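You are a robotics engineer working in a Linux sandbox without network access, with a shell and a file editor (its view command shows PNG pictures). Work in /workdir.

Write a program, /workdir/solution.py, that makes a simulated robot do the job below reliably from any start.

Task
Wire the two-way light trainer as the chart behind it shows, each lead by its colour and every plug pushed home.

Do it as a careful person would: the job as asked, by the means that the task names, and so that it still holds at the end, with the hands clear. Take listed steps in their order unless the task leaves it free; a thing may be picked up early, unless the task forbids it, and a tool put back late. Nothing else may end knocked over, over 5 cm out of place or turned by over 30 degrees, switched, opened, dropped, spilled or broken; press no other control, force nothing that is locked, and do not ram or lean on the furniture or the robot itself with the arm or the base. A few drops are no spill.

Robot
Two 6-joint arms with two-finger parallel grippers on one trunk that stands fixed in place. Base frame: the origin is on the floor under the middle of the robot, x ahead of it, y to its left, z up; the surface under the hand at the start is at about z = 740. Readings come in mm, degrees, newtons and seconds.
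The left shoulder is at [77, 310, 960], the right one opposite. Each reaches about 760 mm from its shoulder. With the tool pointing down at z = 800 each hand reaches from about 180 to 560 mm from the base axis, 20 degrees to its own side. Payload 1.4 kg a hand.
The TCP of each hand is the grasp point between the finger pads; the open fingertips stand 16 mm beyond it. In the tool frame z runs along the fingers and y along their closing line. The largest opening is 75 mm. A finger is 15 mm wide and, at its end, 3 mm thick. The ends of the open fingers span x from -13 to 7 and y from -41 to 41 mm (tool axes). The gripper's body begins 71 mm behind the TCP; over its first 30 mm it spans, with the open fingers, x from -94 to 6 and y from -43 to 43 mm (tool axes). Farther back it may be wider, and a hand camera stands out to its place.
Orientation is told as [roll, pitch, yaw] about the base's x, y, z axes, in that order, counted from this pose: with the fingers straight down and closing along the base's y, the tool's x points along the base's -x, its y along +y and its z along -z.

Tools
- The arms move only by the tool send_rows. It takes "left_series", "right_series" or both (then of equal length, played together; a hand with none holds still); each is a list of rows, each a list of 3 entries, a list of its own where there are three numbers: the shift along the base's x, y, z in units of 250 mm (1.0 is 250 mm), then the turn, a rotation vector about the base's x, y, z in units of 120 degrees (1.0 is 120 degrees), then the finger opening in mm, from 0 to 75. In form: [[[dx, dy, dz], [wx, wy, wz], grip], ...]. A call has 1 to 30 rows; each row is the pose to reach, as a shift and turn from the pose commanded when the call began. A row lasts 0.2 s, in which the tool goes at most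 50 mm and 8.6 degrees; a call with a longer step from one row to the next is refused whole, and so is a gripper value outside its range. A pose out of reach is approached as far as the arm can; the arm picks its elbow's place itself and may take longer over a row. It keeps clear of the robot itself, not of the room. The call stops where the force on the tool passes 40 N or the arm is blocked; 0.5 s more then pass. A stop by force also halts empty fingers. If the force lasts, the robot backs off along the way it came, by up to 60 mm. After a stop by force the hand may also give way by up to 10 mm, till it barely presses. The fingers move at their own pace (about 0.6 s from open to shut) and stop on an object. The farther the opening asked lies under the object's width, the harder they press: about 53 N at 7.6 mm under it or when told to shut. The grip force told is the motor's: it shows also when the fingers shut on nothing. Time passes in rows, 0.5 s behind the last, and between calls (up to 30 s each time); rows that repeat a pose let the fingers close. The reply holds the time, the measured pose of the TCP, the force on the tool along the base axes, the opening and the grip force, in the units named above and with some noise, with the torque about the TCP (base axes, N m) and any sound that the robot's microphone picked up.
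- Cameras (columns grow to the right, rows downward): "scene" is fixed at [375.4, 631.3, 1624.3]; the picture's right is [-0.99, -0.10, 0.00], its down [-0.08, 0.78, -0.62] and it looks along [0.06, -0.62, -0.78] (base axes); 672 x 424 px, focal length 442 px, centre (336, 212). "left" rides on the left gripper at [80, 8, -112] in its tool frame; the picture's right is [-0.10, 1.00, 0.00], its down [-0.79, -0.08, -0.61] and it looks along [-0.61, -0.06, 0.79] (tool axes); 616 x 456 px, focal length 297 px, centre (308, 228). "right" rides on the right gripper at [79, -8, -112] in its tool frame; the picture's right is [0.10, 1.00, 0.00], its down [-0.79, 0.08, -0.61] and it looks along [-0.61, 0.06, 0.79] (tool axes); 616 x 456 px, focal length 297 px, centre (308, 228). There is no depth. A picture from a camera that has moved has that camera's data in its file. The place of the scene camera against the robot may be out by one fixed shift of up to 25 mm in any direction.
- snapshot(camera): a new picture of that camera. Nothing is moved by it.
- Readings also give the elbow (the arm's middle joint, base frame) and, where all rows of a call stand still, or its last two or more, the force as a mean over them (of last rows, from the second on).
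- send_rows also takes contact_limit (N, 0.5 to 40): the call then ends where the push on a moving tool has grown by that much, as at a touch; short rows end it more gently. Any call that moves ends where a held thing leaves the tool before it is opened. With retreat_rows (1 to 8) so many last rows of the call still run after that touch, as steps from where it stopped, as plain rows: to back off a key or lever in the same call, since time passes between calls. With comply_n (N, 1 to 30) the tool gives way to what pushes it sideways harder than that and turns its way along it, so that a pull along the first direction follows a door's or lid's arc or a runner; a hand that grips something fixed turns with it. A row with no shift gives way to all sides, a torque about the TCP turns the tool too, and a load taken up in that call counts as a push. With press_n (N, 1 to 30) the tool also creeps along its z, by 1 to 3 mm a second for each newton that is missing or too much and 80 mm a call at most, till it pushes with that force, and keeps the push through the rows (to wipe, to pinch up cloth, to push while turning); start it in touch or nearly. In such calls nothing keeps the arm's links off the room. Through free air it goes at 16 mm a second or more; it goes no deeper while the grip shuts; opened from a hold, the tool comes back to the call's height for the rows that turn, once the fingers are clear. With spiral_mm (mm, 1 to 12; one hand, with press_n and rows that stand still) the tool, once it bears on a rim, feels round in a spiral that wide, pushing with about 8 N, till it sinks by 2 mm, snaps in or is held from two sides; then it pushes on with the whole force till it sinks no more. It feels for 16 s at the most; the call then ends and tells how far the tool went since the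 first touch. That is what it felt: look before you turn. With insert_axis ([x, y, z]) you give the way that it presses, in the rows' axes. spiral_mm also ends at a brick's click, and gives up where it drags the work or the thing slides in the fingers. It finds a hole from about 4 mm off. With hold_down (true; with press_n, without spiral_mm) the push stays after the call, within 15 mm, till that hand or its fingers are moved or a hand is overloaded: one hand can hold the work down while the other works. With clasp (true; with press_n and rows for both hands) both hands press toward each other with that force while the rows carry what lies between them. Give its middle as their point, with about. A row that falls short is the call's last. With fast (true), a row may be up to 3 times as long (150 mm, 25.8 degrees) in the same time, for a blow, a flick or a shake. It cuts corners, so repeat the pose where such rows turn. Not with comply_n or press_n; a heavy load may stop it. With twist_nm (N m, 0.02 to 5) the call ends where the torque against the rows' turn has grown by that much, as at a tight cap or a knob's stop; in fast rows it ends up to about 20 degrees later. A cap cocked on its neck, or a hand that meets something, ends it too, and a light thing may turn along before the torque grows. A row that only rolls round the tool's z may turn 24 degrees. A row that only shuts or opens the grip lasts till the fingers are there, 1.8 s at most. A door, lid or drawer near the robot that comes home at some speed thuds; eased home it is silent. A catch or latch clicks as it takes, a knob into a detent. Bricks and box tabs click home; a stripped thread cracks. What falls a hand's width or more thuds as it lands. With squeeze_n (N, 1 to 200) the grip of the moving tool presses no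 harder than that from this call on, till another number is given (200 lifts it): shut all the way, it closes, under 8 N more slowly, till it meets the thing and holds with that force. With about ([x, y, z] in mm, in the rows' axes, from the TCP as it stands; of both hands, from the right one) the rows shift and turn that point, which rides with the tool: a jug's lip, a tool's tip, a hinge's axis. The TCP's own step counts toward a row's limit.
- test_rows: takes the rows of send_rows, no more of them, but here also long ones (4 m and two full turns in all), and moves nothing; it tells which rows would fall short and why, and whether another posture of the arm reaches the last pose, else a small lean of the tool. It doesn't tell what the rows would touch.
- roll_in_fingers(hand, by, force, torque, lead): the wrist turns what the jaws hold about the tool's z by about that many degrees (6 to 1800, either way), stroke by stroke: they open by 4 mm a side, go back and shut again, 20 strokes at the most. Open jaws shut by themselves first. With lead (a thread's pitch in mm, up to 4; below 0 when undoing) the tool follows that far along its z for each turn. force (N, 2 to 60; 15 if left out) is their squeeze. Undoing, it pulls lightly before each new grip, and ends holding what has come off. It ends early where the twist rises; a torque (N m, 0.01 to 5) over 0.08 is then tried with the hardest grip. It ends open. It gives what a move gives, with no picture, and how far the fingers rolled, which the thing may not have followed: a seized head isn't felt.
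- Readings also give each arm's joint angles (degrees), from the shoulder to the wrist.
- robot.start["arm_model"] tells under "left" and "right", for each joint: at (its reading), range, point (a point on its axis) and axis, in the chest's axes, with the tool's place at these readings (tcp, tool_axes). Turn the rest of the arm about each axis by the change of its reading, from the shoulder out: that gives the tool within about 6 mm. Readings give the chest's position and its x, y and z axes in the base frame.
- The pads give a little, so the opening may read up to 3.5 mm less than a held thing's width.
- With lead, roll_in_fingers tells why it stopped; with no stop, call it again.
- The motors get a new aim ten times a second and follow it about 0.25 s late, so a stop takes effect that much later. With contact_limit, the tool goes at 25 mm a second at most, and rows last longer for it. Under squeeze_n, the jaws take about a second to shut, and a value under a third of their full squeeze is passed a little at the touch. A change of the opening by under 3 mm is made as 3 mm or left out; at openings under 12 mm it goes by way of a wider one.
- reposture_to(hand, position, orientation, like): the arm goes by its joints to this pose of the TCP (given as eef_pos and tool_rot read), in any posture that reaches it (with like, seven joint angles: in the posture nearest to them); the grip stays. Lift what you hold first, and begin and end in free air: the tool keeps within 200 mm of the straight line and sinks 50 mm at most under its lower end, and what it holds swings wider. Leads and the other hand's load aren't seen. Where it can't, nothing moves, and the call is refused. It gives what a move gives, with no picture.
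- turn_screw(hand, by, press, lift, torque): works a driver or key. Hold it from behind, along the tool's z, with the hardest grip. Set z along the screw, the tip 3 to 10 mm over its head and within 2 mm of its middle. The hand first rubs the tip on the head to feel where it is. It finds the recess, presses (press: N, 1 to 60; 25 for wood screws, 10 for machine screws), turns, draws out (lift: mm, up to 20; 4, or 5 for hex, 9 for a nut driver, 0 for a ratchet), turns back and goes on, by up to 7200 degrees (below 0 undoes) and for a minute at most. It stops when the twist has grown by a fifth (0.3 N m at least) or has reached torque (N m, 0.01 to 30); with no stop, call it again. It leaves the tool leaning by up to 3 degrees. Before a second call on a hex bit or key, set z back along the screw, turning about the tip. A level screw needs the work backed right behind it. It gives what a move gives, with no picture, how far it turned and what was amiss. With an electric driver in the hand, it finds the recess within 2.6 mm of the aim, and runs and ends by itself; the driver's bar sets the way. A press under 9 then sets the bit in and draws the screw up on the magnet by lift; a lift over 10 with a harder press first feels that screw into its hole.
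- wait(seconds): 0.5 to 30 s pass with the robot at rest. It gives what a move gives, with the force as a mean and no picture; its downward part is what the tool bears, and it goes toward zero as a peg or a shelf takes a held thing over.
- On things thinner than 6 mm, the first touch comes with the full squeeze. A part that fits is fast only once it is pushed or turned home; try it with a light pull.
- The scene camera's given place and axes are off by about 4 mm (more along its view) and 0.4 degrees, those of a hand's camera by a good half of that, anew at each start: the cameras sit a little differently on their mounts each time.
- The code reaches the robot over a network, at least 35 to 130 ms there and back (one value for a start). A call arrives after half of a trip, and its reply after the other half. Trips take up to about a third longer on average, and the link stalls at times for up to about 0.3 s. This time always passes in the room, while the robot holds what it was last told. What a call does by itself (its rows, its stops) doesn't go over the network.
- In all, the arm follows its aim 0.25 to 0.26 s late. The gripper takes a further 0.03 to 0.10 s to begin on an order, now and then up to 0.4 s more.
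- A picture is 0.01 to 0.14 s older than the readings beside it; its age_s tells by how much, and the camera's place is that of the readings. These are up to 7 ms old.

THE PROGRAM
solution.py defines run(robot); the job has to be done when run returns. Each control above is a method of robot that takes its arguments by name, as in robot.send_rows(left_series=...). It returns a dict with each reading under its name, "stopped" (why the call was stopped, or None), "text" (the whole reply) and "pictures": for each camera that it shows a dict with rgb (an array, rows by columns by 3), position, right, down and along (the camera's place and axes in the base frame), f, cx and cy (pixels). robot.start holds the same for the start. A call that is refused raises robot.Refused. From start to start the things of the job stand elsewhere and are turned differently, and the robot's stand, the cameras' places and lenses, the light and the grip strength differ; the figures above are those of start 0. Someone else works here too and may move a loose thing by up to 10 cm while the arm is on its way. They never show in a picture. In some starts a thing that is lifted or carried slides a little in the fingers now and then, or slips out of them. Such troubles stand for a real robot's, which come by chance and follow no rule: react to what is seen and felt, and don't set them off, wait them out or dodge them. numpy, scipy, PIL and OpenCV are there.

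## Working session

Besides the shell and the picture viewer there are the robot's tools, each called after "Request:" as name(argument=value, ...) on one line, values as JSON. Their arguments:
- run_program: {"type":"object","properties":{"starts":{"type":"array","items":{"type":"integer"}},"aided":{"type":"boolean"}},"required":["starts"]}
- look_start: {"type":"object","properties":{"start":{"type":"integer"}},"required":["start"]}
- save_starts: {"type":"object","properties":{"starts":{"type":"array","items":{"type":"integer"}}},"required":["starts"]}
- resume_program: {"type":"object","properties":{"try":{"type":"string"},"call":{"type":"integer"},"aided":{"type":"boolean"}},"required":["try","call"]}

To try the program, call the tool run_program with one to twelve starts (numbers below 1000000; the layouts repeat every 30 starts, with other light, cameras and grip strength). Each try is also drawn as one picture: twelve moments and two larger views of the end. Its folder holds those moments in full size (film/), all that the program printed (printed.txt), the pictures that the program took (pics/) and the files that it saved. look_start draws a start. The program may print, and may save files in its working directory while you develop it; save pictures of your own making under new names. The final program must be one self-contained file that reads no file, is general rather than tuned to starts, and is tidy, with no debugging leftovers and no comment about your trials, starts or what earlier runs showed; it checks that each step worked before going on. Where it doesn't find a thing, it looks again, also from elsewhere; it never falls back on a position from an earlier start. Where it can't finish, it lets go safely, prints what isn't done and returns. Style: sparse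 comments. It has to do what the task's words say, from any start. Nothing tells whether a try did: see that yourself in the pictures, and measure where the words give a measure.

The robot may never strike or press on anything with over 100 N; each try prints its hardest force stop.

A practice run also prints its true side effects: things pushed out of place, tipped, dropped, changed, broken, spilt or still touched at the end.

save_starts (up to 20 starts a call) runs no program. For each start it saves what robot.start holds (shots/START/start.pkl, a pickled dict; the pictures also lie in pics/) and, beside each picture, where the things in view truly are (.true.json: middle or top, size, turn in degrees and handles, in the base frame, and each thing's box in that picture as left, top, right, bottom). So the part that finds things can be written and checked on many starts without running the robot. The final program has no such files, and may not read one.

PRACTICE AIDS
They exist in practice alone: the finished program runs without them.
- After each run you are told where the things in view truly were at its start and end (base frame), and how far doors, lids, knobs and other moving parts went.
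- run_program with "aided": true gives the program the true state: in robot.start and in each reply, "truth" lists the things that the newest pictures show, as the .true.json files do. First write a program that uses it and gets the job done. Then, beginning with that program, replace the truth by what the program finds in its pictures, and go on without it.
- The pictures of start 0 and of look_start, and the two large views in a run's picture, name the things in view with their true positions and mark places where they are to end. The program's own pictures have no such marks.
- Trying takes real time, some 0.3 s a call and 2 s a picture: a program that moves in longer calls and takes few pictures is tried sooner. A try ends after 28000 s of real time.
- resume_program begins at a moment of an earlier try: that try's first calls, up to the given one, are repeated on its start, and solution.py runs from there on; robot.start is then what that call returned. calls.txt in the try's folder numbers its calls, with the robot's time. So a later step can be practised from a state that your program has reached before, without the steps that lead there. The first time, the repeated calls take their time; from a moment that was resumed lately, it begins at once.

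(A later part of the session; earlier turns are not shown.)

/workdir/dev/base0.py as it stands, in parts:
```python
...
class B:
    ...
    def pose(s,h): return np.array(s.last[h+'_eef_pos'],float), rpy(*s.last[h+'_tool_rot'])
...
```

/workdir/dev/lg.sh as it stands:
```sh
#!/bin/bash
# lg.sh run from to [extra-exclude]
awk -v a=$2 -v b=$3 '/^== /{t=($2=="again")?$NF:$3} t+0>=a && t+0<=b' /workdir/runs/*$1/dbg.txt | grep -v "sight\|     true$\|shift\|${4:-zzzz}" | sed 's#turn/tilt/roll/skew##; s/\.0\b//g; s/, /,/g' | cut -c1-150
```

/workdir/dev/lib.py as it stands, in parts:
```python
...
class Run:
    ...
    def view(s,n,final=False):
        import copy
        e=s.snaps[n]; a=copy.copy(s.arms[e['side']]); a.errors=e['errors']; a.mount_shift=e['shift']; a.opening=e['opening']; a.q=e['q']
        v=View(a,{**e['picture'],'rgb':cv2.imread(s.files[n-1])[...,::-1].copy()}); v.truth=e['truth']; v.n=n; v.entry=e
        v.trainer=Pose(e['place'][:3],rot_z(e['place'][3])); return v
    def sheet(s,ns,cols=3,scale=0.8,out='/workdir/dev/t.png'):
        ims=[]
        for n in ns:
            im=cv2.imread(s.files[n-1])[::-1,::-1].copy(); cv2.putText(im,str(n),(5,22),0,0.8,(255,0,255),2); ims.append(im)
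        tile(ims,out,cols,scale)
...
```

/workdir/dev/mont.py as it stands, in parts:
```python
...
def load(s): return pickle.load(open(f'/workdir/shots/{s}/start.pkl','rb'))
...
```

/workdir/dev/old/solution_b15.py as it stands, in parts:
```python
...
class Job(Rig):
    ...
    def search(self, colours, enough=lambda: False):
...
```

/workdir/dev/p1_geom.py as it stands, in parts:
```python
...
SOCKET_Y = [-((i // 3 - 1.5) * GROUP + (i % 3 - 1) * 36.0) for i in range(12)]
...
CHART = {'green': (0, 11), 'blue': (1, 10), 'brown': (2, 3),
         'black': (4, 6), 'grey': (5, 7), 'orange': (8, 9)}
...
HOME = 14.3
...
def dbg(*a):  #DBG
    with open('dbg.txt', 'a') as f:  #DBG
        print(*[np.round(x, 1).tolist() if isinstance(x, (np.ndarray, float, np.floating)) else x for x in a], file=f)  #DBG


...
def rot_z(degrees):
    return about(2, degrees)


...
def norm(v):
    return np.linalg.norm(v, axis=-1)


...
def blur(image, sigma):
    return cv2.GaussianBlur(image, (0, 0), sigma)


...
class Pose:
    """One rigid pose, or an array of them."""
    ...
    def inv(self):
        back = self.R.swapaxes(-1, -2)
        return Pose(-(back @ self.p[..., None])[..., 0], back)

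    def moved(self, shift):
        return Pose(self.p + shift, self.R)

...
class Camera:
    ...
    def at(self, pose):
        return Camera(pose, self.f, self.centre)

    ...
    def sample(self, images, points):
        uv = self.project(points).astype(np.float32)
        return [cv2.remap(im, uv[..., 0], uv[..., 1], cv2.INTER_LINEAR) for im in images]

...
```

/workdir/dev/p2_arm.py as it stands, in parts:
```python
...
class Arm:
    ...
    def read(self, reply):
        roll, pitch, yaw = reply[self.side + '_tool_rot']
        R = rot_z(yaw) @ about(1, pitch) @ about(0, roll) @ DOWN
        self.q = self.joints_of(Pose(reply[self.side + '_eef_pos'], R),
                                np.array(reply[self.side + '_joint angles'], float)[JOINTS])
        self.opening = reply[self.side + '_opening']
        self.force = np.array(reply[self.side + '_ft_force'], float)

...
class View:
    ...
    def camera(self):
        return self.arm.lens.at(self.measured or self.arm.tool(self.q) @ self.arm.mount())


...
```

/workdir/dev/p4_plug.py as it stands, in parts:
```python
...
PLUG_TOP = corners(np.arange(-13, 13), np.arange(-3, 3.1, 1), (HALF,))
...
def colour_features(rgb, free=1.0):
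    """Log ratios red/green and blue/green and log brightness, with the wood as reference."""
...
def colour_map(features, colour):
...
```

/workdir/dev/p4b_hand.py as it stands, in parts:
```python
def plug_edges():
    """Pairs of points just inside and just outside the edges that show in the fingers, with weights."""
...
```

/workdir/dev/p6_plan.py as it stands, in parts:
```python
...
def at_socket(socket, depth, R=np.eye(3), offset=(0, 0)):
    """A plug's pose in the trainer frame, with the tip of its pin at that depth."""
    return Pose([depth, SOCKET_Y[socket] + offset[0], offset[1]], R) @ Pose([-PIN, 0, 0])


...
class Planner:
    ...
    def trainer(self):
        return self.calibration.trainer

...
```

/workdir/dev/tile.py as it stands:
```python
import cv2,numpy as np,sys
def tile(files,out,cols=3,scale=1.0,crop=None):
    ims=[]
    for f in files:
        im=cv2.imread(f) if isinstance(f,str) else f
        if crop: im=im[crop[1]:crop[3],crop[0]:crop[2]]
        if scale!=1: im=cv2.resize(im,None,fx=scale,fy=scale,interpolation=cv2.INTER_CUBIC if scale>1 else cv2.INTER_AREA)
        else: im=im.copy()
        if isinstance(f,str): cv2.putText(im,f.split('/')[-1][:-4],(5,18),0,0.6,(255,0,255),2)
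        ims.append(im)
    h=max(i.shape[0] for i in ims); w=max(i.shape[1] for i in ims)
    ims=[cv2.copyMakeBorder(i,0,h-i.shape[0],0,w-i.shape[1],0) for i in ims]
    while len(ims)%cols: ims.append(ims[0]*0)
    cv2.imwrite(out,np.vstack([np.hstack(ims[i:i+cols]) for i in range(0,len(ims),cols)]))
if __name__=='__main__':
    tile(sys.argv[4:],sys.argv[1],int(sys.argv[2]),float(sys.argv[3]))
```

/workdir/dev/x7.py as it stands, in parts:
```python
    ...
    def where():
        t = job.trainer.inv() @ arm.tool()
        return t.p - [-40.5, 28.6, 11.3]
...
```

View /workdir/dev/t.png

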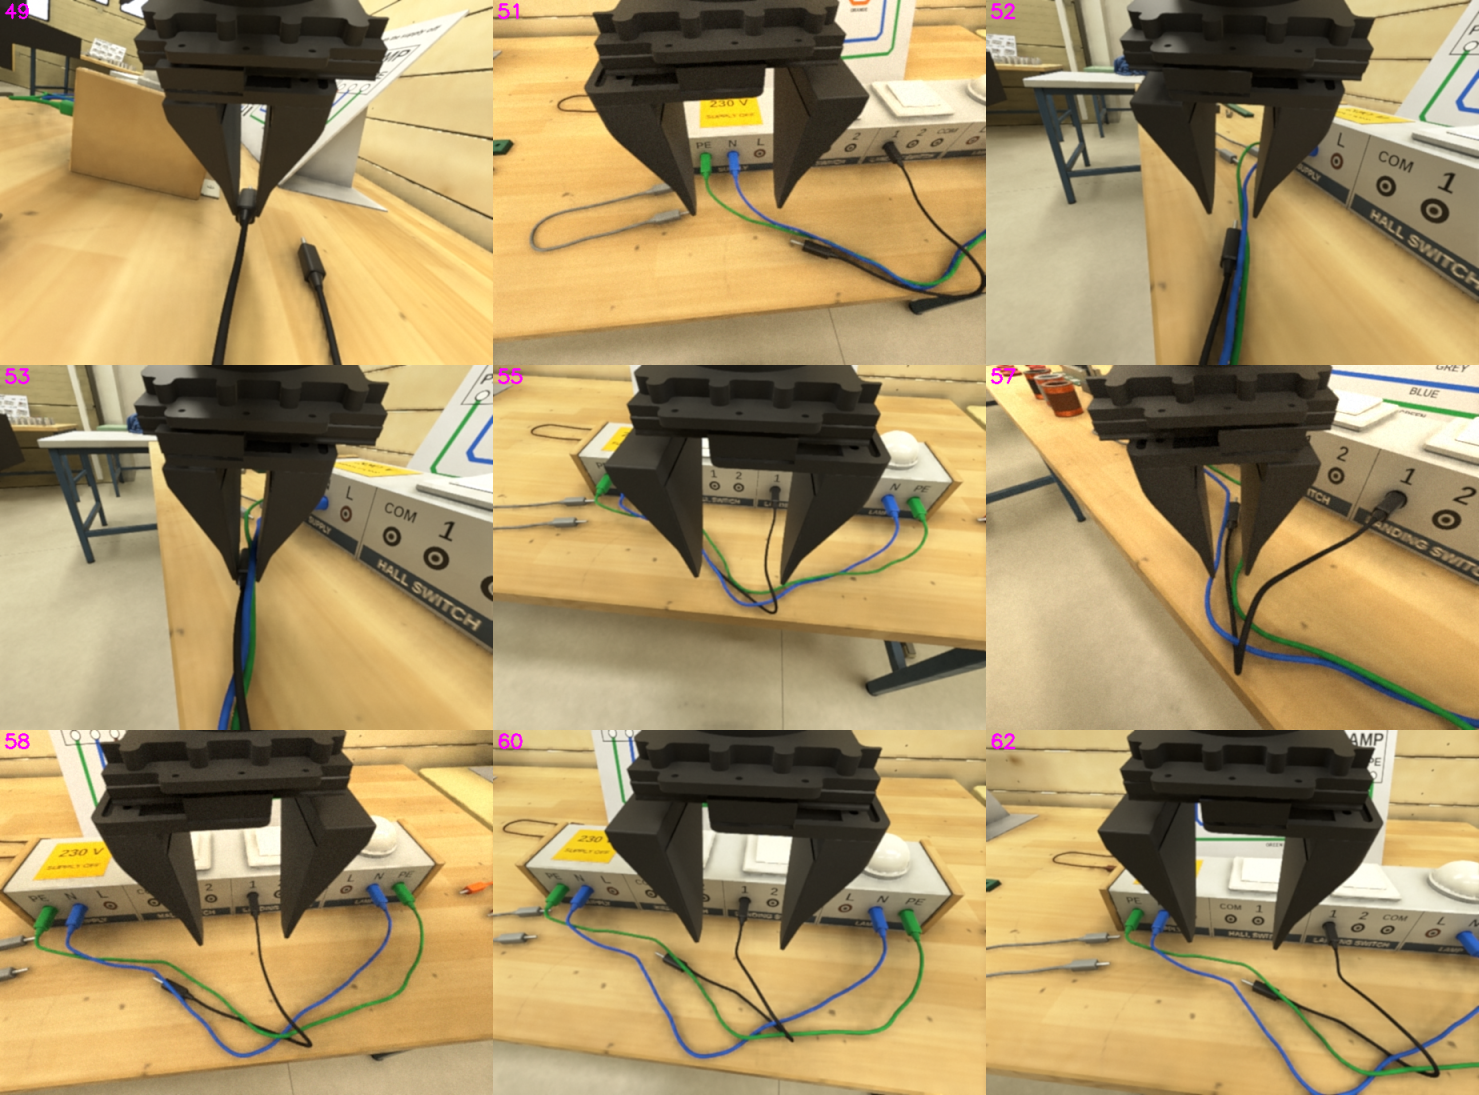

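```bash
cd /workdir/dev && ./lg.sh 023_start4 650 830 "crept\|scan\|hold\|touch\|grip" | head -60; python3 -c "
from lib import *
r=Run('023_start4')
for n,e in r.snaps.items():
    if e['clock']>690:
        g=[(np.round(t['centre'],1).tolist()) for t in (e['truth'] or []) if t['name']=='grey plug']
        if g: print(n,e['by'],round(e['clock']),g)
" | awk 'NR<14 || NR%4==0'
```

```text
== grey 654.8 [0,1,4,6,10,11]
  !! lag [-0.1,-1.7,4.7,-2.5,-0.2,-0.3] q [-26.3,63.7,23.9,79.9,85,-23.1] F [-0.5,0.7,-0.5]
 plan grey 5 left 24.2 21.2 0.699999988079071 [-77,212.8] -72.6  0 25 8 0 True
  lifted 89 10.9 stray 0.4
  landing 21.2 [-122,259.5] 91.7
  seen [-11.2,-1.1,5.9] [([-23.4,-3.4,3.2],0,90)]
   met (0,0) [8.7,0.9,1] F [-5.8,3.3,1]
   tried [18.6,3.5,1.4] F [-12.5,3,0.8]
   push 17 [24.6,5.1,2.2] F [-17.8,0.5,2.8] False
   push 22 [26.9,6.8,2.1] F [-23.4,0.4,1.5] False
   push 26 [28.5,8.1,1.9] F [-30,4,5.1] False
   push 30 [30.1,9.5,2.2] F [-31.1,1.5,4.9] False
  !! 745.6 None snap
   eased [17.2,-0.9,2.1] F [-0.8,-0.6,1.9]
== grey 748.2 [0,1,4,5,6,10,11]
 plan grey 7 right 0 0 0 [-145.4,219.8] 78  0 25 0 0 True
  lifted 93 11 stray 0
  seen [-19.9,1.8,-8.6] [([-31.6,0.7,-10.5],0,90)]
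   met (0,0) [7,-0.7,0.5] F [-3.7,0,-1.5]
   tried [15.4,-1,2.1] F [-7.8,-1.2,-1.5]
   push 17 [17,-1.5,1.8] F [-17.7,-0.5,5.5] False
   push 22 [18.2,-1.6,2.4] F [-25.2,-0.4,5.8] False
   push 23.7 [18.5,-1.6,2.6] F [-25.7,-1.1,9.1] False
   push 23.7 [18.3,-1.8,2.6] F [-23.4,-0.8,6.5] False
   eased [11.9,1.4,-0.7] F [-2.3,-1,6.7]
== again 7 right -40.8 9.9 30 803.6
  !! 815.4 None snap
   push 17 [19.3,-3.7,2.1] F [-22.4,-1.1,10.4] True
   eased [15.4,-1.3,-0.3] F [-2.1,0,2.5]
== brown 822.2 [0,1,4,5,6,7,10,11]
 plan brown 3 left 0 0 0 [64.7,334.1] -76.5  0 25 0 0 True
  lifted 103 11 stray 0
  landing 0 [-82,329] 81.8
  seen [-15.3,-1.1,4.8] [([-30.9,-4,5.9],0,89)]
   met (0,0) [8.4,1.1,-0.1] F [-3.7,-1,-0.8]
   tried [11.8,4,0.4] F [-13,2.1,2.9]
   met (0,0) [6.3,0.4,0.6] F [-5.7,3.2,0.3]
   tried [14.1,2.2,0.9] F [-13.8,2,0.1]
   push 17 [16.6,3.8,1.1] F [-17.5,0.4,-0.3] False
   push 22 [18.9,4.7,1.4] F [-21.9,-0.5,1] False
   push 26 [20,5.5,1.6] F [-25.5,0.5,2.4] False
   push 30 [21.6,6.5,1.5] F [-28.3,-0.5,1.9] False
   eased [11.8,-1,-0] F [-0.1,-1.4,1.8]
89 lift 696 [[459.0, 76.0, 746.0], [399.0, 36.0, 782.0]]
90 insert 723 [[322.0, 58.0, 746.0], [433.0, -144.0, 785.0]]
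91 inspect 751 [[323.0, 57.0, 746.0], [461.0, -143.0, 780.0]]
92 grasp 760 [[323.0, 57.0, 746.0], [461.0, -143.0, 780.0]]
93 lift 768 [[308.0, 44.0, 767.0], [461.0, -143.0, 780.0]]
94 insert 779 [[425.0, -230.0, 771.0], [461.0, -143.0, 780.0]]
95 press_again 805 [[457.0, -233.0, 780.0], [461.0, -143.0, 780.0]]
96 press_again 812 [[457.0, -233.0, 780.0], [461.0, -143.0, 780.0]]
97 inspect 824 [[463.0, -233.0, 780.0], [461.0, -143.0, 780.0]]
98 inspect 830 [[463.0, -233.0, 780.0], [461.0, -143.0, 780.0]]
99 inspect 832 [[463.0, -233.0, 780.0], [461.0, -143.0, 780.0]]
100 grasp 837 [[463.0, -233.0, 780.0], [461.0, -143.0, 780.0]]
101 grasp 844 [[463.0, -233.0, 780.0], [461.0, -143.0, 780.0]]
104 insert 888 [[463.0, -233.0, 780.0], [461.0, -143.0, 780.0]]
108 inspect 954 [[463.0, -233.0, 780.0], [461.0, -143.0, 780.0]]
112 press_again 1015 [[463.0, -233.0, 780.0], [461.0, -143.0, 780.0]]
116 inspect 1044 [[463.0, -233.0, 780.0], [461.0, -143.0, 780.0]]
120 press_again 1110 [[463.0, -233.0, 780.0], [461.0, -143.0, 780.0]]
124 lift 1143 [[463.0, -233.0, 780.0], [461.0, -143.0, 780.0]]
128 review 1177 [[463.0, -233.0, 780.0], [461.0, -143.0, 780.0]]
```

```bash
cd /workdir/dev && cat /workdir/runs/023*/dbg.txt | grep "^  !! [0-9]" | cut -d' ' -f5- | cut -c1-70 | sort | uniq -c; python3 -c "
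from lib import *
r=Run('023_start4')
ns=[n for n,e in r.snaps.items() if e['by']=='review']; print(ns)
r.sheet(ns,2,1.2)"; sed -n 1,179p p3_face.py
```

```text
    108 None snap
      1 stopped in row 5 (right hand): the force on the tool passed its limit 
      1 stopped in row 6 (left hand): the force on the tool passed its limit a
      2 stopped in row 7 (left hand): the force on the tool passed its limit a
[126, 127, 128, 129]
def arc(x, z, a, b, start, end):
    t = np.radians(np.linspace(start, end, 12))
    return list(zip(x + a * np.cos(t), z + b * np.sin(t)))


GLYPHS = {
    'N': [[(-3.8, 15.8), (-3.8, 26.2), (3.8, 15.8), (3.8, 26.2)]],
    'L': [[(-2.8, 26.2), (-2.8, 16), (4, 16)]],
    '1': [[(-2.8, 24.3), (0.4, 26.2), (0.4, 16)], [(-2.9, 16), (3.4, 16)]],
    '2': [arc(0, 23.5, 2.9, 2.8, 170, -35) + [(-3.1, 16.8), (-3.1, 16), (3.3, 16)]],
    'PE': [[(-8.2, 16), (-8.2, 25.5)] + arc(-4.4, 22.9, 2.7, 2.6, 90, -90) + [(-8.2, 20.3)],
           [(8.2, 25.5), (2.1, 25.5), (2.1, 16.2), (8.4, 16.2)], [(2.1, 21), (7.8, 21)]],
    'COM': [arc(-9.4, 21, 3.5, 3.7, 40, 320), arc(-0.6, 21, 3.5, 3.7, 0, 360),
            [(5.7, 17.2), (5.7, 24.8), (9, 17.2), (12.3, 24.8), (12.3, 17.2)]]}
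PANEL_Y, PANEL_Z, CELL = 270, 42, 12


def draw_panel(k=8):
    image = np.full((2 * PANEL_Z * k, 2 * PANEL_Y * k), 160, np.uint8)

    def pixel(u, v):
        return int(round((u + PANEL_Y) * k - 0.5)), int(round((PANEL_Z - v) * k - 0.5))

    cv2.rectangle(image, pixel(-PANEL_Y, PANEL_Z), pixel(PANEL_Y, 34), 240, -1)
    for i, text in enumerate((21, 39, 50, 14)):
        u = (i - 1.5) * GROUP
        cv2.rectangle(image, pixel(u - 60, -19), pixel(u + 60, -35), 50, -1)
        cv2.rectangle(image, pixel(u - text, -23), pixel(u + text, -31.2), 100, -1)
    for u in (-GROUP, 0, GROUP):
        cv2.rectangle(image, pixel(u - 0.5, 34), pixel(u + 0.5, -38), 50, -1)
    for y, label in zip(SOCKET_Y, SOCKET_LABELS):
        for radius, shade in ((8.4, 40), (4.8, 160), (2.7, 45)):
            cv2.circle(image, pixel(-y, 0), round(radius * k), shade, -1)
        for stroke in GLYPHS[label]:
            line = np.array([pixel(u - y, v) for u, v in stroke])
            cv2.polylines(image, [line], False, 35, int(k * (1.5 if label == 'COM' else 1.9)))
    return image.astype(np.float32)


def panel_grid(half_y, half_z, k=1):
    y, z = np.meshgrid(half_y - (np.arange(2 * half_y * k) + 0.5) / k,
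                       half_z - (np.arange(2 * half_z * k) + 0.5) / k)
    return np.stack([0 * y, y, z], -1)


def masked_blur(image, mask, sigma):
    return blur(image * mask, sigma) / (blur(mask, sigma) + 1e-3)


def band_pass(image, mask):
    d = masked_blur(image, mask, 2.5) - masked_blur(image, mask, 9)
    return d / np.sqrt(blur(d * d * mask, 12) + 25) * mask


class PanelLevel:
    """The drawn front panel at k pixels per mm, blurred by sigma mm."""

    def __init__(self, k, sigma, least):
        self.k, self.sigma, self.least, self.points = k, sigma, least, panel_grid(PANEL_Y, PANEL_Z, k)
        small = cv2.resize(draw_panel(), None, fx=k / 8, fy=k / 8, interpolation=cv2.INTER_AREA)
        self.image = blur(small, np.hypot(sigma, 0.45) * k)
        self.gradient = -k * np.stack(np.gradient(self.image)[::-1], -1)
        y, z = self.points[..., 1], self.points[..., 2]
        self.valid = ((np.abs(y) < 252) & (z > -37.5) & (z < 40)).astype(np.float32)

    def cells(self, a):
        n, (h, w) = CELL * self.k, a.shape[:2]
        return a.reshape(h // n, n, w // n, n, -1).transpose(0, 2, 1, 3, 4).reshape(h * w // n ** 2, n * n, -1)


class Panel:
    """Finds a camera's pose in the trainer frame by matching the printed front panel."""

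    def __init__(self):
        self.levels = [PanelLevel(1, 2.5, 0.3), PanelLevel(1, 1.2, 0.5), PanelLevel(2, 0.5, 0.6)]
        self.bands = band_pass(self.levels[1].image, self.levels[1].valid)

    def slide(self, grey, free, camera, reach):
        image, mask = camera.sample([grey, free], panel_grid(PANEL_Y + reach[0], PANEL_Z + reach[1]))
        match = cv2.matchTemplate(band_pass(image, (mask > 0.99).astype(np.float32)), self.bands, cv2.TM_CCORR)
        _, best, _, (col, row) = cv2.minMaxLoc(match)
        return best, camera.at(camera.pose.moved([0, col - reach[0], row - reach[1]]))

    def refine(self, grey, free, camera, schedule):
        """Returns the camera, the matched cells, their share of those in view, and the covariance."""
        prior, total = np.diag([20.0 ** -2] * 3 + [np.radians(3) ** -2] * 3), np.zeros(6)
        for level in (self.levels[i] for i in schedule):
            image, mask = camera.sample([grey, free], level.points)
            mask = (mask > 0.99).astype(np.float32)
            w = level.cells((blur(mask, level.sigma * level.k) > 0.9) * level.valid)
            count = w.sum(1, keepdims=True) + 1e-6
            seen, drawn, gradient = [
                (a - (a * w).sum(1, keepdims=True) / count) * w for a in
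                map(level.cells, (masked_blur(image, mask, level.sigma * level.k), level.image, level.gradient))]
            dd, ss = (drawn ** 2).sum((1, 2)) + 1e-6, (seen ** 2).sum((1, 2)) + 1e-6
            match, gain = (seen * drawn).sum((1, 2)) / np.sqrt(dd * ss), np.sqrt(ss / dd)
            usable = (count.ravel() > 0.4 * w.shape[1]) & (dd > 100 * count.ravel())
            if usable.sum() < 10:
                return camera, 0, 0.0, None
            relative = gain / np.median(gain[usable])
            weight = 6 * (usable & (match > level.least) & (relative > 0.35) & (relative < 2.5)) / (dd * (1.06 - match))
            gradient = gradient - drawn * (gradient * drawn).sum(1, keepdims=True) / dd[:, None, None]
            H = gradient.transpose(0, 2, 1) @ gradient * weight[:, None, None]
            b = (gradient * (drawn - seen / gain[:, None, None])).sum(1) * weight[:, None]
            ray = level.cells(level.points).mean(1) - camera.pose.p
            motion = np.concatenate([np.tile(np.eye(3), (len(ray), 1, 1)),
                                     np.cross(np.eye(3), ray[:, None]).transpose(0, 2, 1)], 2)
            J = motion[:, 1:] - ray[:, 1:, None] / ray[:, :1, None] * motion[:, :1]
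            information = (J.transpose(0, 2, 1) @ H @ J).sum(0) + prior
            step = np.linalg.solve(information, np.einsum('cia,ci->a', J, b) - prior @ total)
            total += step
            camera = camera.at(Pose(camera.pose.p - step[:3], rot(-np.degrees(step[3:])) @ camera.pose.R))
        matched = int((match[usable] > 0.75).sum())
        return camera, matched, matched / usable.sum(), np.linalg.inv(information)

    def locate(self, view, guesses, reach, hidden=()):
        grey = view.rgb[..., :2].min(-1).astype(np.float32)
        free = view.free * (1 - guesses[0].silhouette(hidden, grey.shape, 2))
        starts = sorted((self.slide(grey, free, g, reach) for g in guesses), key=lambda s: -s[0])[:5]
        rough = [self.refine(grey, free, camera, (0, 0, 0, 1, 1)) for _, camera in starts]
        return self.refine(grey, free, max(rough, key=lambda r: r[1])[0], (1, 2, 2, 2))


class Calibration:
    """Fits the trainer's place and the arms' errors to sightings of the panel and touches of the table."""
    SPREAD = np.array([1.0, 0.7, 0.7, 2.5, 2.5, 2.5, 0.3, 0.3, 0.3, 0.3, 0.3])
    AHEAD = np.array([0.0, 0.0, 180.0])

    def __init__(self, arms):
        self.arms, self.records = arms, []
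        self.place = np.array([0.0, 0.0, TABLE + SOCKET_HEIGHT, 0.0])

    @property
    def trainer(self):
        return Pose(self.place[:3], rot_z(self.place[3]))

    def count(self, arm):
        return sum(owner is arm for owner, _ in self.records)

    def add_sighting(self, view, seen, covariance):
        arm, q, G = view.arm, view.q, np.diag([1.0] * 3 + [np.degrees(1)] * 3)
        G[:3, 3:] = np.cross(np.eye(3), seen.R @ self.AHEAD).T
        spread = 9 * G @ covariance @ G.T + np.diag([0.8 ** 2] * 3 + [0.25 ** 2] * 3)
        whiten = np.linalg.cholesky(np.linalg.inv(spread)).T

        def misfit(place, errors):
            camera = Pose(place[:3], rot_z(place[3])).inv() @ arm.tool(q, errors) @ arm.mount(errors)
            return whiten @ np.r_[seen(self.AHEAD) - camera(self.AHEAD), rotvec(seen.R @ camera.R.T)]

        self.add(arm, misfit)

    def add_touch(self, arm):
        q, tips = arm.q, fingertips(arm.opening)
        self.add(arm, lambda place, errors: arm.tool(q, errors)(tips)[:, 2:].min(0) - TABLE)

    def add(self, arm, misfit):
        self.records.append((arm, misfit))
        x = np.concatenate([self.place] + [arm.errors for arm in self.arms])
        spread = np.r_[1e3, 1e3, 1.5, 1e2, self.SPREAD, self.SPREAD]
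        mean = np.r_[self.place[:2], TABLE + SOCKET_HEIGHT, self.place[3], np.zeros(22)]
        rows = []
        for arm, misfit in self.records[:12] + self.records[12:][-28:]:
            index = np.r_[:4, np.arange(11) + 4 + 11 * self.arms.index(arm)]
            r = misfit(x[:4], x[index[4:]])
            J = np.zeros((len(r), len(x)))
            for i, y in zip(index, x[index] + 0.05 * np.eye(15)):
                J[:, i] = (misfit(y[:4], y[4:]) - r) / 0.05
            rows.append((r, J))
        step = np.zeros(len(x))
        for i in range(5):
            A, b = np.diag(spread ** -2.0), (mean - x) / spread ** 2
            for r, J in rows:
                weight = 1 / (1 + norm(r + J @ step) ** 2 / (4 + 2 * len(r))) if i else 1.0
                A, b = A + weight * J.T @ J, b - weight * J.T @ r
            step = np.linalg.solve(A, b)
        x = x + step
        self.place = x[:4]
        for i, arm in enumerate(self.arms):
            arm.errors = x[4 + 11 * i:15 + 11 * i]
```

View /workdir/dev/t.png

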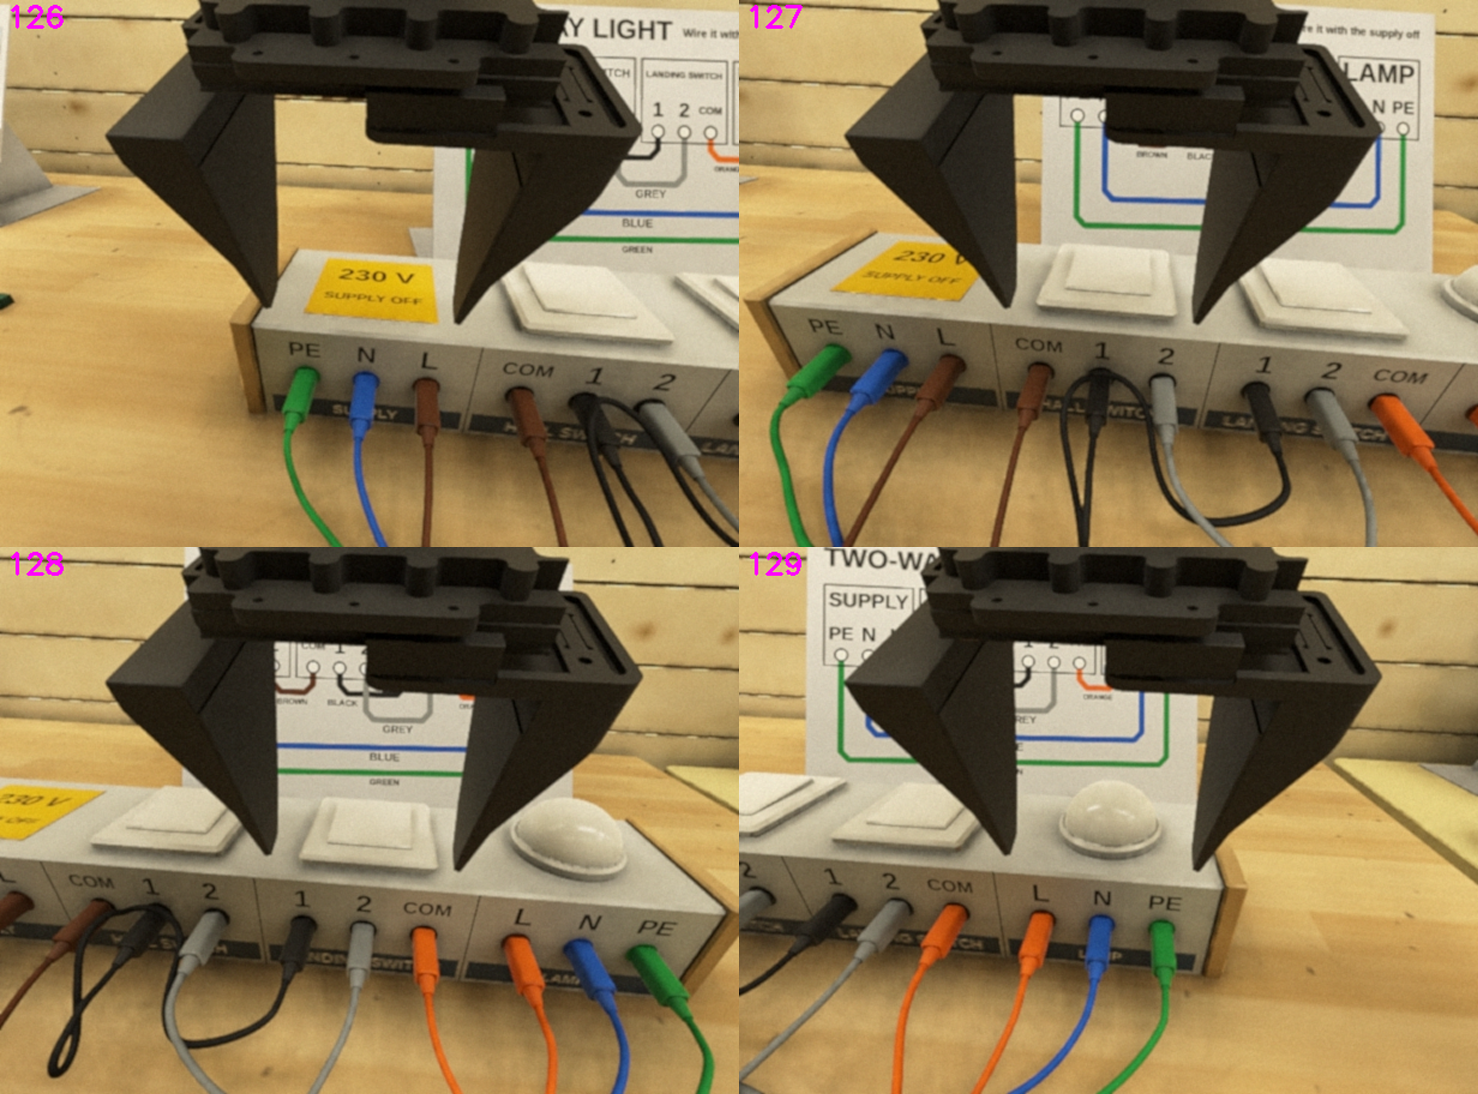

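```bash
cd /workdir/dev && cat > t_depth.py <<'EOF'
from lib import *
import collections
def measure(view, camera, socket, colour):
    features = colour_features(view.rgb, view.free)
    image = np.log(blur(view.rgb.astype(np.float32), 0.5) + 12)
    points, normals, weights = plug_edges()
    gaps = np.arange(-3, 9.1, 0.25)
    plugs = at_socket(socket, HOME).moved(np.outer(gaps, [-1, 0, 0]))
    inner, outer = [camera.sample([image], plugs(points + d * normals))[0] for d in (-0.6, 0.6)]
    c = norm(inner - outer)
    return gaps, c
data=[]
for d in sorted(glob.glob('/workdir/runs/023*')):
    if not os.path.isdir(d) or 'start17' in d: continue
    r=Run(d.split('/')[-1])
    for n,e in r.snaps.items():
        if e['by'] in('review','press_again') and 'sight' in e:
            v=r.view(n); cam=v.arm.lens.at(Pose(*e['sight'][:2]))
            x0=463 if v.trainer.p[0]<505 else 513
            for s,col in e['seated'].items():
                if abs(SOCKET_Y[s]-cam.pose.p[1])>60: continue
                ts=[t for t in e['truth'] if t['name']==col+' plug' and abs(v.trainer.inv()(np.array(t['centre'],float))[1]-SOCKET_Y[s])<8 and t['centre'][2]>770]
                if not ts: continue
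                g,c=measure(v,cam,s,col)
                data.append((d[-8:],n,e['by'],s,col,x0-ts[0]['centre'][0],g,c,cam.pose.p-[0,SOCKET_Y[s],0]))
pickle.dump(data,open('depth.pkl','wb'))
for by in('review','press_again'):
  for col in CHART:
    D=[x for x in data if x[4]==col and x[2]==by]
    for name,sl in(('front',slice(0,6)),('shoulder',slice(6,10)),('rear',[10,11,14,15])):
        err=np.array([x[6][(x[7]/(x[7]+0.3))[:,sl].sum(1).argmax()]-x[5] for x in D])
        print(by,col,name,len(D),np.percentile(err,[0,10,50,90,100]),end=' | ')
    print()
EOF
python3 t_depth.py | sed 's/press_again/PA/g; s/  */ /g'
```

```text
Traceback (most recent call last):
  File "/workdir/dev/t_depth.py", line 32, in <module>
    print(by,col,name,len(D),np.percentile(err,[0,10,50,90,100]),end=' | ')
                             ~~~~~~~~~~~~~^^^^^^^^^^^^^^^^^^^^^^
IndexError: index -1 is out of bounds for axis 0 with size 0
```

```bash
cd /workdir/dev && python3 - <<'EOF'
import pickle, numpy as np, collections
data=pickle.load(open('depth.pkl','rb'))
print(len(data), collections.Counter((x[2],x[4]) for x in data))
from lib import *
r=Run('023_start4')
e=r.snaps[127]; print(e['place'], e['sight'][0], [(t['name'],t['centre']) for t in e['truth'] if 'plug' in t['name']][:5])
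EOF
```

```text
118 Counter({('press_again', 'black'): 20, ('press_again', 'blue'): 15, ('press_again', 'grey'): 12, ('press_again', 'brown'): 10, ('review', 'blue'): 10, ('review', 'brown'): 10, ('review', 'grey'): 10, ('review', 'orange'): 10, ('review', 'black'): 9, ('press_again', 'orange'): 8, ('press_again', 'green'): 4})
[ 455.9 -167.1  782.1    0.3] [-151.5   53.9  158.4] [('brown plug', [463.0, -17.0, 780.0]), ('brown plug', [463.0, -71.0, 780.0]), ('black plug', [463.0, -107.0, 780.0]), ('black plug', [463.0, -197.0, 780.0]), ('grey plug', [463.0, -233.0, 780.0])]
```

```bash
cd /workdir/dev && sed -i 's/-SOCKET_Y\[s\])<8 and/-SOCKET_Y[s])<17 and/; s/    D=\[x for x in data if x\[4\]==col and x\[2\]==by\]/    D=[x for x in data if x[4]==col and x[2]==by]\n    if not D: continue/' t_depth.py && python3 t_depth.py | sed 's/press_again/PA/g; s/  */ /g'
```

```text
review blue front 14 [-3. -2.8 -1.9 -1.8 -1.5] | review blue shoulder 14 [-0.8 -0.5 -0.4 -0.1 1.2] | review blue rear 14 [-2.2 -2.2 -2. -1.8 -1.8] | 
review brown front 14 [-4. -3. -2. -1.8 -1.8] | review brown shoulder 14 [-1. -0.9 -0.5 -0.1 0.8] | review brown rear 14 [-3. -2.5 -2.2 -2. -1.8] | 
review black front 13 [-3. -2.2 -1.8 -1.8 1.2] | review black shoulder 13 [-0.8 -0.8 -0.5 -0.3 0. ] | review black rear 13 [-3. -2.5 -2.2 -2. -1.8] | 
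review grey front 14 [-3.2 -3. -2.2 -2. -2. ] | review grey shoulder 14 [-1.5 -1.2 -0.5 -0.1 0. ] | review grey rear 14 [-4. -3.7 -2.1 0.9 2.2] | 
review orange front 14 [-2.8 -2.5 -2.2 -2. -2. ] | review orange shoulder 14 [-1. -0.8 -0.6 -0.3 -0.2] | review orange rear 14 [-3. -2.7 -2.2 -2. -1.8] | 
PA green front 4 [-5. -4.8 -3.9 -3.1 -3. ] | PA green shoulder 4 [-2.5 -2. -0.1 0.9 1. ] | PA green rear 4 [-6. -6. -4.9 -0.4 1. ] | 
PA blue front 16 [-4.2 -4. -2.9 -2.2 -2. ] | PA blue shoulder 16 [-2. -1.2 1.1 2. 2.8] | PA blue rear 16 [-2. -1. 2.1 7. 8.2] | 
PA brown front 13 [-6. -4.8 -3. -2.5 -2.5] | PA brown shoulder 13 [-3.5 -2.6 0.8 2. 2. ] | PA brown rear 13 [-11.2 -8.6 -3.2 3.4 4.2] | 
PA black front 28 [-5.2 -4.3 -2.8 -2.2 -1.5] | PA black shoulder 28 [-2. -0.3 1.2 2.1 2.8] | PA black rear 28 [-5.5 -4.1 -1.5 5.8 8. ] | 
PA grey front 17 [-5.2 -4.5 -3.5 -2.9 -2.5] | PA grey shoulder 17 [-1.5 -0. 1.5 3.6 4.8] | PA grey rear 17 [-2.2 -1.4 0.2 2.1 3.2] | 
PA orange front 9 [-5.2 -5. -4. -2.9 -2.5] | PA orange shoulder 9 [-0.5 0.1 1. 2.7 3.2] | PA orange rear 9 [-2.5 -1.1 0.5 1.7 4.5] | 
```

```bash
cd /workdir/dev && cat > t_depth2.py <<'EOF'
from lib import *
def measure(view, camera, socket, colour):
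    image = np.log(blur(view.rgb.astype(np.float32), 0.5) + 12)
    points, normals, weights = plug_edges()
    points = points + np.outer(np.where(weights == 0.3, 0.5, 2.0), [1, 0, 0])
    gaps = np.arange(-3, 9.1, 0.1)
    plugs = at_socket(socket, HOME).moved(np.outer(gaps, [-1, 0, 0]))
    inner, outer = [camera.sample([image], plugs(points + d * normals))[0] for d in (-0.6, 0.6)]
    c = norm(inner - outer); s=c/(c+0.3)
    w=weights*(np.abs(normals[:,0])>0.1); w[6:10]=1
    tot=s@w/w.sum()
    own=camera.sample([colour_map(colour_features(view.rgb, view.free), colour)], at_socket(socket,HOME)(PLUG_TOP)[None])[0].mean()
    return gaps[tot.argmax()], tot.max(), own
out=collections.defaultdict(list)
for d in sorted(glob.glob('/workdir/runs/%s*'%sys.argv[1])):
    if not os.path.isdir(d): continue
    r=Run(d.split('/')[-1])
    for n,e in r.snaps.items():
        if e['by'] in('review',) and 'sight' in e:
            v=r.view(n); cam=v.arm.lens.at(Pose(*e['sight'][:2]))
            for s in range(12):
                if abs(SOCKET_Y[s]-cam.pose.p[1])>60: continue
                col=next(c for c in CHART if s in CHART[c])
                g=measure(v,cam,s,col)
                if s not in e['seated'] or abs(g[0])>0.5 or g[2]<0.6: print(d[-8:],n,s,col,s in e['seated'],np.round(g,2).tolist())
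                if s in e['seated']: out[col].append(g)
for c,g in out.items(): print(c,len(g),*[np.percentile(x,[0,10,50,90,100]).round(2).tolist() for x in np.array(g).T])
EOF
python3 t_depth2.py 023
```

```text
_start14 101 2 brown True [0.6, 0.58, 1.0]
_start14 103 6 black True [0.5, 0.76, 1.0]
_start14 103 8 orange True [0.6, 0.79, 1.0]
_start14 104 9 orange True [1.0, 0.79, 1.0]
_start17 112 2 brown False [-1.6, 0.62, 0.04]
_start17 113 3 brown False [-1.2, 0.57, 0.0]
_start17 113 4 black True [-1.9, 0.61, 1.0]
_start17 113 5 grey False [-1.2, 0.59, 0.38]
_start17 114 6 black True [-1.8, 0.57, 1.0]
_start17 114 7 grey False [-2.2, 0.66, 0.29]
_start17 114 8 orange True [7.6, 0.62, 0.88]
_start17 115 9 orange True [8.0, 0.63, 0.86]
_start17 115 10 blue True [4.1, 0.59, 1.0]
_start17 127 2 brown False [-2.0, 0.63, 0.04]
_start17 128 3 brown False [-1.3, 0.61, 0.0]
_start17 128 4 black True [-2.0, 0.62, 1.0]
_start17 128 5 grey False [-1.3, 0.63, 0.41]
_start17 129 6 black True [-1.9, 0.59, 1.0]
_start17 129 7 grey False [-1.7, 0.65, 0.31]
_start17 129 8 orange True [7.7, 0.63, 0.87]
_start17 130 9 orange True [8.0, 0.66, 0.86]
_start17 130 10 blue True [4.3, 0.59, 1.0]
_start17 143 2 brown False [-1.9, 0.63, 0.04]
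_start17 144 3 brown False [-1.3, 0.6, 0.0]
_start17 144 4 black True [-2.0, 0.62, 1.0]
_start17 144 5 grey False [-1.2, 0.62, 0.39]
_start17 145 6 black True [-1.7, 0.59, 1.0]
_start17 145 7 grey False [-2.2, 0.66, 0.29]
_start17 145 8 orange True [7.5, 0.59, 0.88]
_start17 146 9 orange True [8.0, 0.66, 0.86]
_start17 146 10 blue True [4.1, 0.6, 1.0]
3_start2 136 3 brown True [0.7, 0.65, 1.0]
3_start2 136 4 black False [-1.5, 0.64, 0.46]
3_start2 137 6 black True [-1.7, 0.54, 1.0]
3_start2 138 11 green True [1.5, 0.61, 1.0]
3_start4 127 4 black True [-2.2, 0.58, 1.0]
3_start4 127 5 grey True [1.1, 0.58, 1.0]
3_start4 128 6 black True [-2.5, 0.55, 1.0]
3_start4 129 9 orange True [0.5, 0.62, 1.0]
3_start5 97 0 green True [1.6, 0.77, 1.0]
3_start5 97 1 blue True [1.1, 0.72, 1.0]
3_start5 98 4 black True [1.1, 0.78, 1.0]
3_start5 99 7 grey True [0.5, 0.72, 1.0]
3_start5 100 9 orange True [0.6, 0.73, 1.0]
3_start5 100 11 green True [1.6, 0.73, 1.0]
3_start7 118 3 brown True [1.0, 0.73, 1.0]
green 20 [-0.2, -0.01, 0.1, 1.51, 1.6] [0.53, 0.55, 0.59, 0.76, 0.77] [1.0, 1.0, 1.0, 1.0, 1.0]
blue 20 [-0.2, -0.01, 0.1, 4.1, 4.3] [0.54, 0.56, 0.59, 0.72, 0.75] [1.0, 1.0, 1.0, 1.0, 1.0]
brown 14 [-0.2, -0.17, 0.1, 0.67, 1.0] [0.52, 0.56, 0.67, 0.76, 0.79] [1.0, 1.0, 1.0, 1.0, 1.0]
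black 19 [-2.5, -2.04, -0.2, 0.26, 1.1] [0.54, 0.57, 0.62, 0.76, 0.78] [1.0, 1.0, 1.0, 1.0, 1.0]
grey 14 [-0.4, -0.27, 0.05, 0.44, 1.1] [0.56, 0.58, 0.67, 0.74, 0.75] [1.0, 1.0, 1.0, 1.0, 1.0]
orange 20 [-0.3, -0.21, 0.35, 8.0, 8.0] [0.59, 0.62, 0.66, 0.77, 0.79] [0.86, 0.86, 1.0, 1.0, 1.0]
```

```bash
cd /workdir/dev && cat > t_seat.py <<'EOF'
from lib import *
for d in sorted(glob.glob('/workdir/runs/%s*'%sys.argv[1])):
    if not os.path.isdir(d) or 'start17' in d: continue
    r=Run(d.split('/')[-1]); hist=collections.defaultdict(list)
    for n,e in r.snaps.items():
        T=Pose(e['place'][:3],rot_z(e['place'][3]))
        for s,col in e['seated'].items():
            ts=[t for t in e['truth'] or [] if t['name']==col+' plug' and abs(T.inv()(np.array(t['centre'],float))[1]-SOCKET_Y[s])<25 and 776<t['centre'][2]<784 and t['centre'][0]>450]
            if ts and e['by']!='press_again':
                x=int(ts[0]['centre'][0])%50
                if not hist[s] or hist[s][-1][0]!=x: hist[s].append((x,round(e['clock'])))
    print(d[-8:],'; '.join(f'{s}:'+'>'.join(f'{x}'+(f'@{t}' if i else '') for i,(x,t) in enumerate(h)) for s,h in sorted(hist.items())))
EOF
python3 t_seat.py 023; ./lg.sh 023_start5 90 186 "crept\|scan\|hold\|touch\|grip"
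```

```text
3_start0 1:13; 2:13; 3:13; 4:13; 5:13; 6:13; 7:12; 8:13; 9:13; 10:13
3_start1 0:13; 1:13; 2:13; 3:13; 4:13; 5:13; 6:13; 7:13; 8:13; 9:13; 10:13; 11:13
_start14 1:13; 2:12; 3:13; 4:13; 5:13; 6:13; 7:13; 8:12; 9:12; 10:13
3_start2 0:13; 1:13; 2:13; 3:12; 5:13; 6:13; 7:13; 8:13; 9:13; 10:13
_start27 0:12; 1:13; 2:13; 3:13; 4:13; 5:13; 6:13; 7:13; 10:13; 11:13
3_start4 1:13; 2:13; 3:13; 4:13; 5:11; 6:13; 7:13; 8:13; 9:12; 10:13
3_start5 0:11; 1:12; 2:13; 3:13; 4:12; 5:13; 6:13; 7:13; 8:13; 9:12; 10:13; 11:11
3_start7 0:13; 1:13; 2:13; 3:12; 4:13; 5:13; 6:13; 7:12; 8:13; 9:13; 10:13; 11:13
3_start9 0:13; 1:13; 2:13; 3:9>13@1198; 4:13; 5:12; 6:13; 7:13; 10:12; 11:13
== green 90.7 []
 plan green 11 right 0 0 0 [-105.5,-120] -34.1  0 25 0 0 True
  lifted 22 11.3 stray 0
  seen [-14.8,1.2,5] [([-39.9,12.9,4],2,90)]
   met (0,0) [5,0.4,-0.9] F [-4.9,0.1,1.9]
   tried [16.6,-0.3,1.6] F [-8.6,-0.6,-0.7]
   push 17 [19.6,-0.1,2] F [-14.4,-0.5,0.8] False
   push 22 [23,-0,2.4] F [-19,-1.5,1.4] False
   push 23.4 [23.5,-0.2,2.4] F [-22.1,-0.8,0.1] False
  !! 136.3 None snap
   push 23.4 [23.5,-0.1,2.5] F [-20.9,-0.8,-1] True
   eased [17.4,0.6,-0.1] F [0.5,-0.1,1.1]
== green 143.7 [11]
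 plan green 0 left 0 0 0 [-70.3,260.2] 54.6  0 25 0 0 True
  lifted 26 11 stray 0
  seen [-15.9,-1.4,6.1] []
   met (0,0) [4.1,0.5,-0.8] F [-6.1,0.2,1.4]
   tried [15.8,0.3,0.8] F [-9.5,-0.6,0]
  !! 179.7 None snap
   push 17 [20.5,0.1,1.4] F [-17,-2.6,-2.7] True
   eased [15.5,-0.7,0] F [-0.3,-0.4,0]
```

```bash
cd /workdir/dev && for s in 7 27; do grep -v "crept\|scan\|sight" /workdir/runs/023*start$s/dbg.txt | grep -B12 "left its socket" | grep "hold\|seen\|met\|tried\|push\|eased" | sed 's/\.0\b//g; s/, /,/g'; echo; done; python3 - <<'EOF'
import glob,re,numpy as np
rows=[]
for f in glob.glob('/workdir/runs/023*/dbg.txt'):
    if 'start17' in f: continue
    L=[l for l in open(f) if re.match(r'\s+(met|tried|push|eased|SETBACK|hold)|== again',l)]
    for i,l in enumerate(L):
        if l.startswith('== again'):
            j=max(k for k in range(i) if L[k].startswith('   met'))
            g=lambda l: float(re.search(r'\[(-?[\d.]+)',l).group(1))
            rows.append((g(L[j]),g(L[j+1]),g(L[i-1]),'left' in L[i+1]))
r=np.array(rows); print(np.percentile(r[r[:,3]==0,:3],[0,10,50,90,100],axis=0).round(1)); print(r[r[:,3]==1])
EOF
```

```text
   hold [2.1,0.2,-0.1] 56
   hold [0.7,0.2,-0.6] 44
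  seen [-15,-2,4.5] [([-34.7,-2.9,-1.5],0,114)]
   met (0,0) [11.7,1.3,-0] F [-3.1,0.8,0.7]
   tried [14.2,3.2,-1.2] F [-11,-0.2,1.3]
   push 17 [15.8,3.8,-0.3] F [-15.4,0.9,0.3] False
   push 22 [17.6,4.5,-1] F [-21.4,3,1.3] False
   push 26 [19.4,5.1,-2.1] F [-23.5,1.2,-2] False
   push 26.2 [19.9,5,-2.9] F [-22.7,-0.5,-1.4] False
   eased [12,-0.3,-1] F [1.3,0.7,0.5]
   hold [-2,-0.3,-0] 48
   hold [7.2,1.2,1.3] 59
  seen [-11.1,-1.9,4] [([-31.6,-1.9,2.6],-179,137)]
   met (0,0) [17,0.4,3.2] F [-2.4,0.3,0.4]
   tried [18.9,2.1,-0.9] F [-12.4,0.6,1]
   push 17 [20.8,2.3,0.8] F [-15.1,-0.5,0] False
   push 22 [21.9,3.1,0.7] F [-19.4,0.8,1.4] False
   push 25.2 [22.8,3.6,1.3] F [-23.1,1.2,0.9] False
   push 25.2 [22.9,3.4,1.5] F [-23.2,0.5,-0.4] False
   eased [13.6,0.6,-1.7] F [1.3,-0.4,-0.6]

   hold [0.5,0.3,-1.8] 116
   hold [-0.4,0,-0.8] 105
  seen [-13.8,-0.9,2.5] [([-40,0,4.1],76,89)]
   met (0,0) [10.1,-0,0.7] F [-1.6,-0,-0.7]
   tried [12.8,0.7,0.9] F [-11.3,-0.2,3.4]
   push 17 [14.6,0.7,2.1] F [-15.2,-0.5,2.5] False
   push 22 [15.9,1,2.2] F [-21.8,0.1,2.8] False
   push 23.5 [16.4,1,2.5] F [-22.9,0.3,3.1] False
   push 23.5 [16.3,0.9,2.4] F [-22.5,1,2.4] False
   eased [7.4,0.2,-3.8] F [-2.3,0.7,-1]
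   hold [2,0.9,-3.5] 73
   hold [0.8,0.2,-0.4] 76
  seen [-16.1,-1.2,5] [([-43.6,0.8,3.1],0,87)]
   met (0,0) [11.7,3.1,-1] F [-2.5,0.7,1.1]
   tried [15,4.8,-0.7] F [-12.7,1.3,1.3]
   push 17 [17.2,5.4,-0.2] F [-17.5,2.2,2.5] False
   push 22 [18.8,6.3,-0.2] F [-23.7,2.3,2.9] False
   push 26 [20.2,7.4,-0] F [-25,-0,5.9] False
   push 30 [21.7,7.6,0.8] F [-24.6,-1.5,3.9] False
   eased [10.6,1,-3.8] F [-0.1,-0.7,-0.3]

[[ 0.6  9.2  8.1]
 [ 3.8 13.1 10.4]
 [ 7.  15.2 13.2]
 [ 9.6 18.1 16.8]
 [17.2 26.3 23. ]]
[[11.7 14.2 12.   1. ]
 [17.  18.9 13.6  1. ]
 [10.1 12.8  7.4  1. ]
 [11.7 15.  10.6  1. ]]
```

```bash
cd /workdir/dev && python3 - <<'EOF'
import glob,re,numpy as np
for f in sorted(glob.glob('/workdir/runs/023*/dbg.txt')):
    if 'start17' in f: continue
    L=open(f).read().splitlines(); out=[]
    for i,l in enumerate(L):
        if l.startswith('  landing'):
            sock=[x for x in L[:i] if x.startswith(' plan')][-1].split()
            nxt=next((x for x in L[i:] if x.startswith(' plan')),None)
            seg=L[i:L.index(nxt,i)] if nxt else []
            if nxt and not any('rest' in x or 'SETBACK a' in x for x in seg):
                a=np.array(re.findall(r'-?\d+\.?\d*',l),float); m=re.search(r'(\S+) (\S+) (\S+) \[(\S+), (\S+)\] (\S+)',nxt); b=np.array(m.groups(),float)
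                out.append(f"{sock[1][:3]}{sock[2]}{sock[3][0]} c{a[0]:.0f} ({a[1]:.0f},{a[2]:.0f},{a[3]:.0f}) d({b[3]-a[1]:.0f},{b[4]-a[2]:.0f},{b[5]-a[3]:.0f}) dbt{b[2]:.0f}")
    print(f.split('/')[-2][9:],' | '.join(out))
EOF
```

```text
0 bla6r c2 (-122,190,92) d(3,-220,-158) dbt0 | bla6r c3 (-122,203,92) d(-1,-16,-18) dbt0 | gre5l c7 (-66,-103,-69) d(-17,12,0) dbt0 | bro3l c0 (-66,329,78) d(-43,-61,-21) dbt0 | ora8r c0 (-114,-329,-90) d(-44,29,10) dbt0
1 bla6r c0 (-114,226,90) d(-11,-231,-159) dbt0 | bla6r c1 (-122,203,92) d(-13,-18,-17) dbt0 | gre5l c20 (-114,259,90) d(-24,-55,-19) dbt0 | bro3l c0 (-114,332,90) d(-24,-43,-18) dbt0 | ora8r c0 (-82,-329,-82) d(-39,65,27) dbt0
14 bla4r c5 (-66,-77,-71) d(-21,-12,24) dbt7 | gre7r c5 (-130,167,94) d(-6,-24,-24) dbt1 | bro3l c0 (-66,329,78) d(-32,-47,-22) dbt0 | ora8r c0 (-82,-329,-82) d(-24,36,30) dbt0
2 bla6r c2 (-122,193,92) d(-4,-91,-27) dbt10 | gre7l c0 (-114,167,90) d(-30,-39,-14) dbt1 | bro3l c0 (-66,329,78) d(-36,-54,-24) dbt0 | ora8r c0 (-82,-329,-82) d(-39,121,3) dbt0
27 bla6r c4 (-122,193,92) d(6,-52,-21) dbt12 | gre7l c1 (-122,167,92) d(-22,-39,-20) dbt0 | gre7r c2 (-122,167,92) d(-10,-18,-20) dbt0 | bro3l c0 (-66,329,78) d(-46,-46,-15) dbt0
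4 bla6r c2 (-122,203,92) d(-16,-104,-23) dbt25 | gre5l c21 (-122,260,92) d(-23,-40,-14) dbt0 | bro3l c0 (-82,329,82) d(-38,-38,-15) dbt0 | ora8r c0 (-114,-329,-90) d(-26,105,3) dbt0
5 bla4r c3 (-122,-167,-92) d(-46,20,11) dbt0 | gre5l c5 (-122,-173,-92) d(-9,64,22) dbt5 | bro3l c0 (-66,329,78) d(-40,-62,-22) dbt0 | ora8r c0 (-90,-329,-84) d(-51,102,-2) dbt0
7 bla6r c2 (-114,183,90) d(-13,-20,-21) dbt0 | gre7l c2 (-122,167,92) d(-26,-43,-16) dbt0 | bro3l c0 (-66,329,78) d(-7,-58,-35) dbt0 | bro3l c0 (-90,329,84) d(-41,-25,-16) dbt0 | ora8r c0 (-106,-329,-88) d(-57,7,2) dbt0
9 bla6r c2 (-122,203,92) d(5,-74,-22) dbt5 | gre5l c14 (-90,-83,-77) d(-12,4,9) dbt0 | bro3l c1 (-74,329,80) d(-24,-34,-24) dbt0
```

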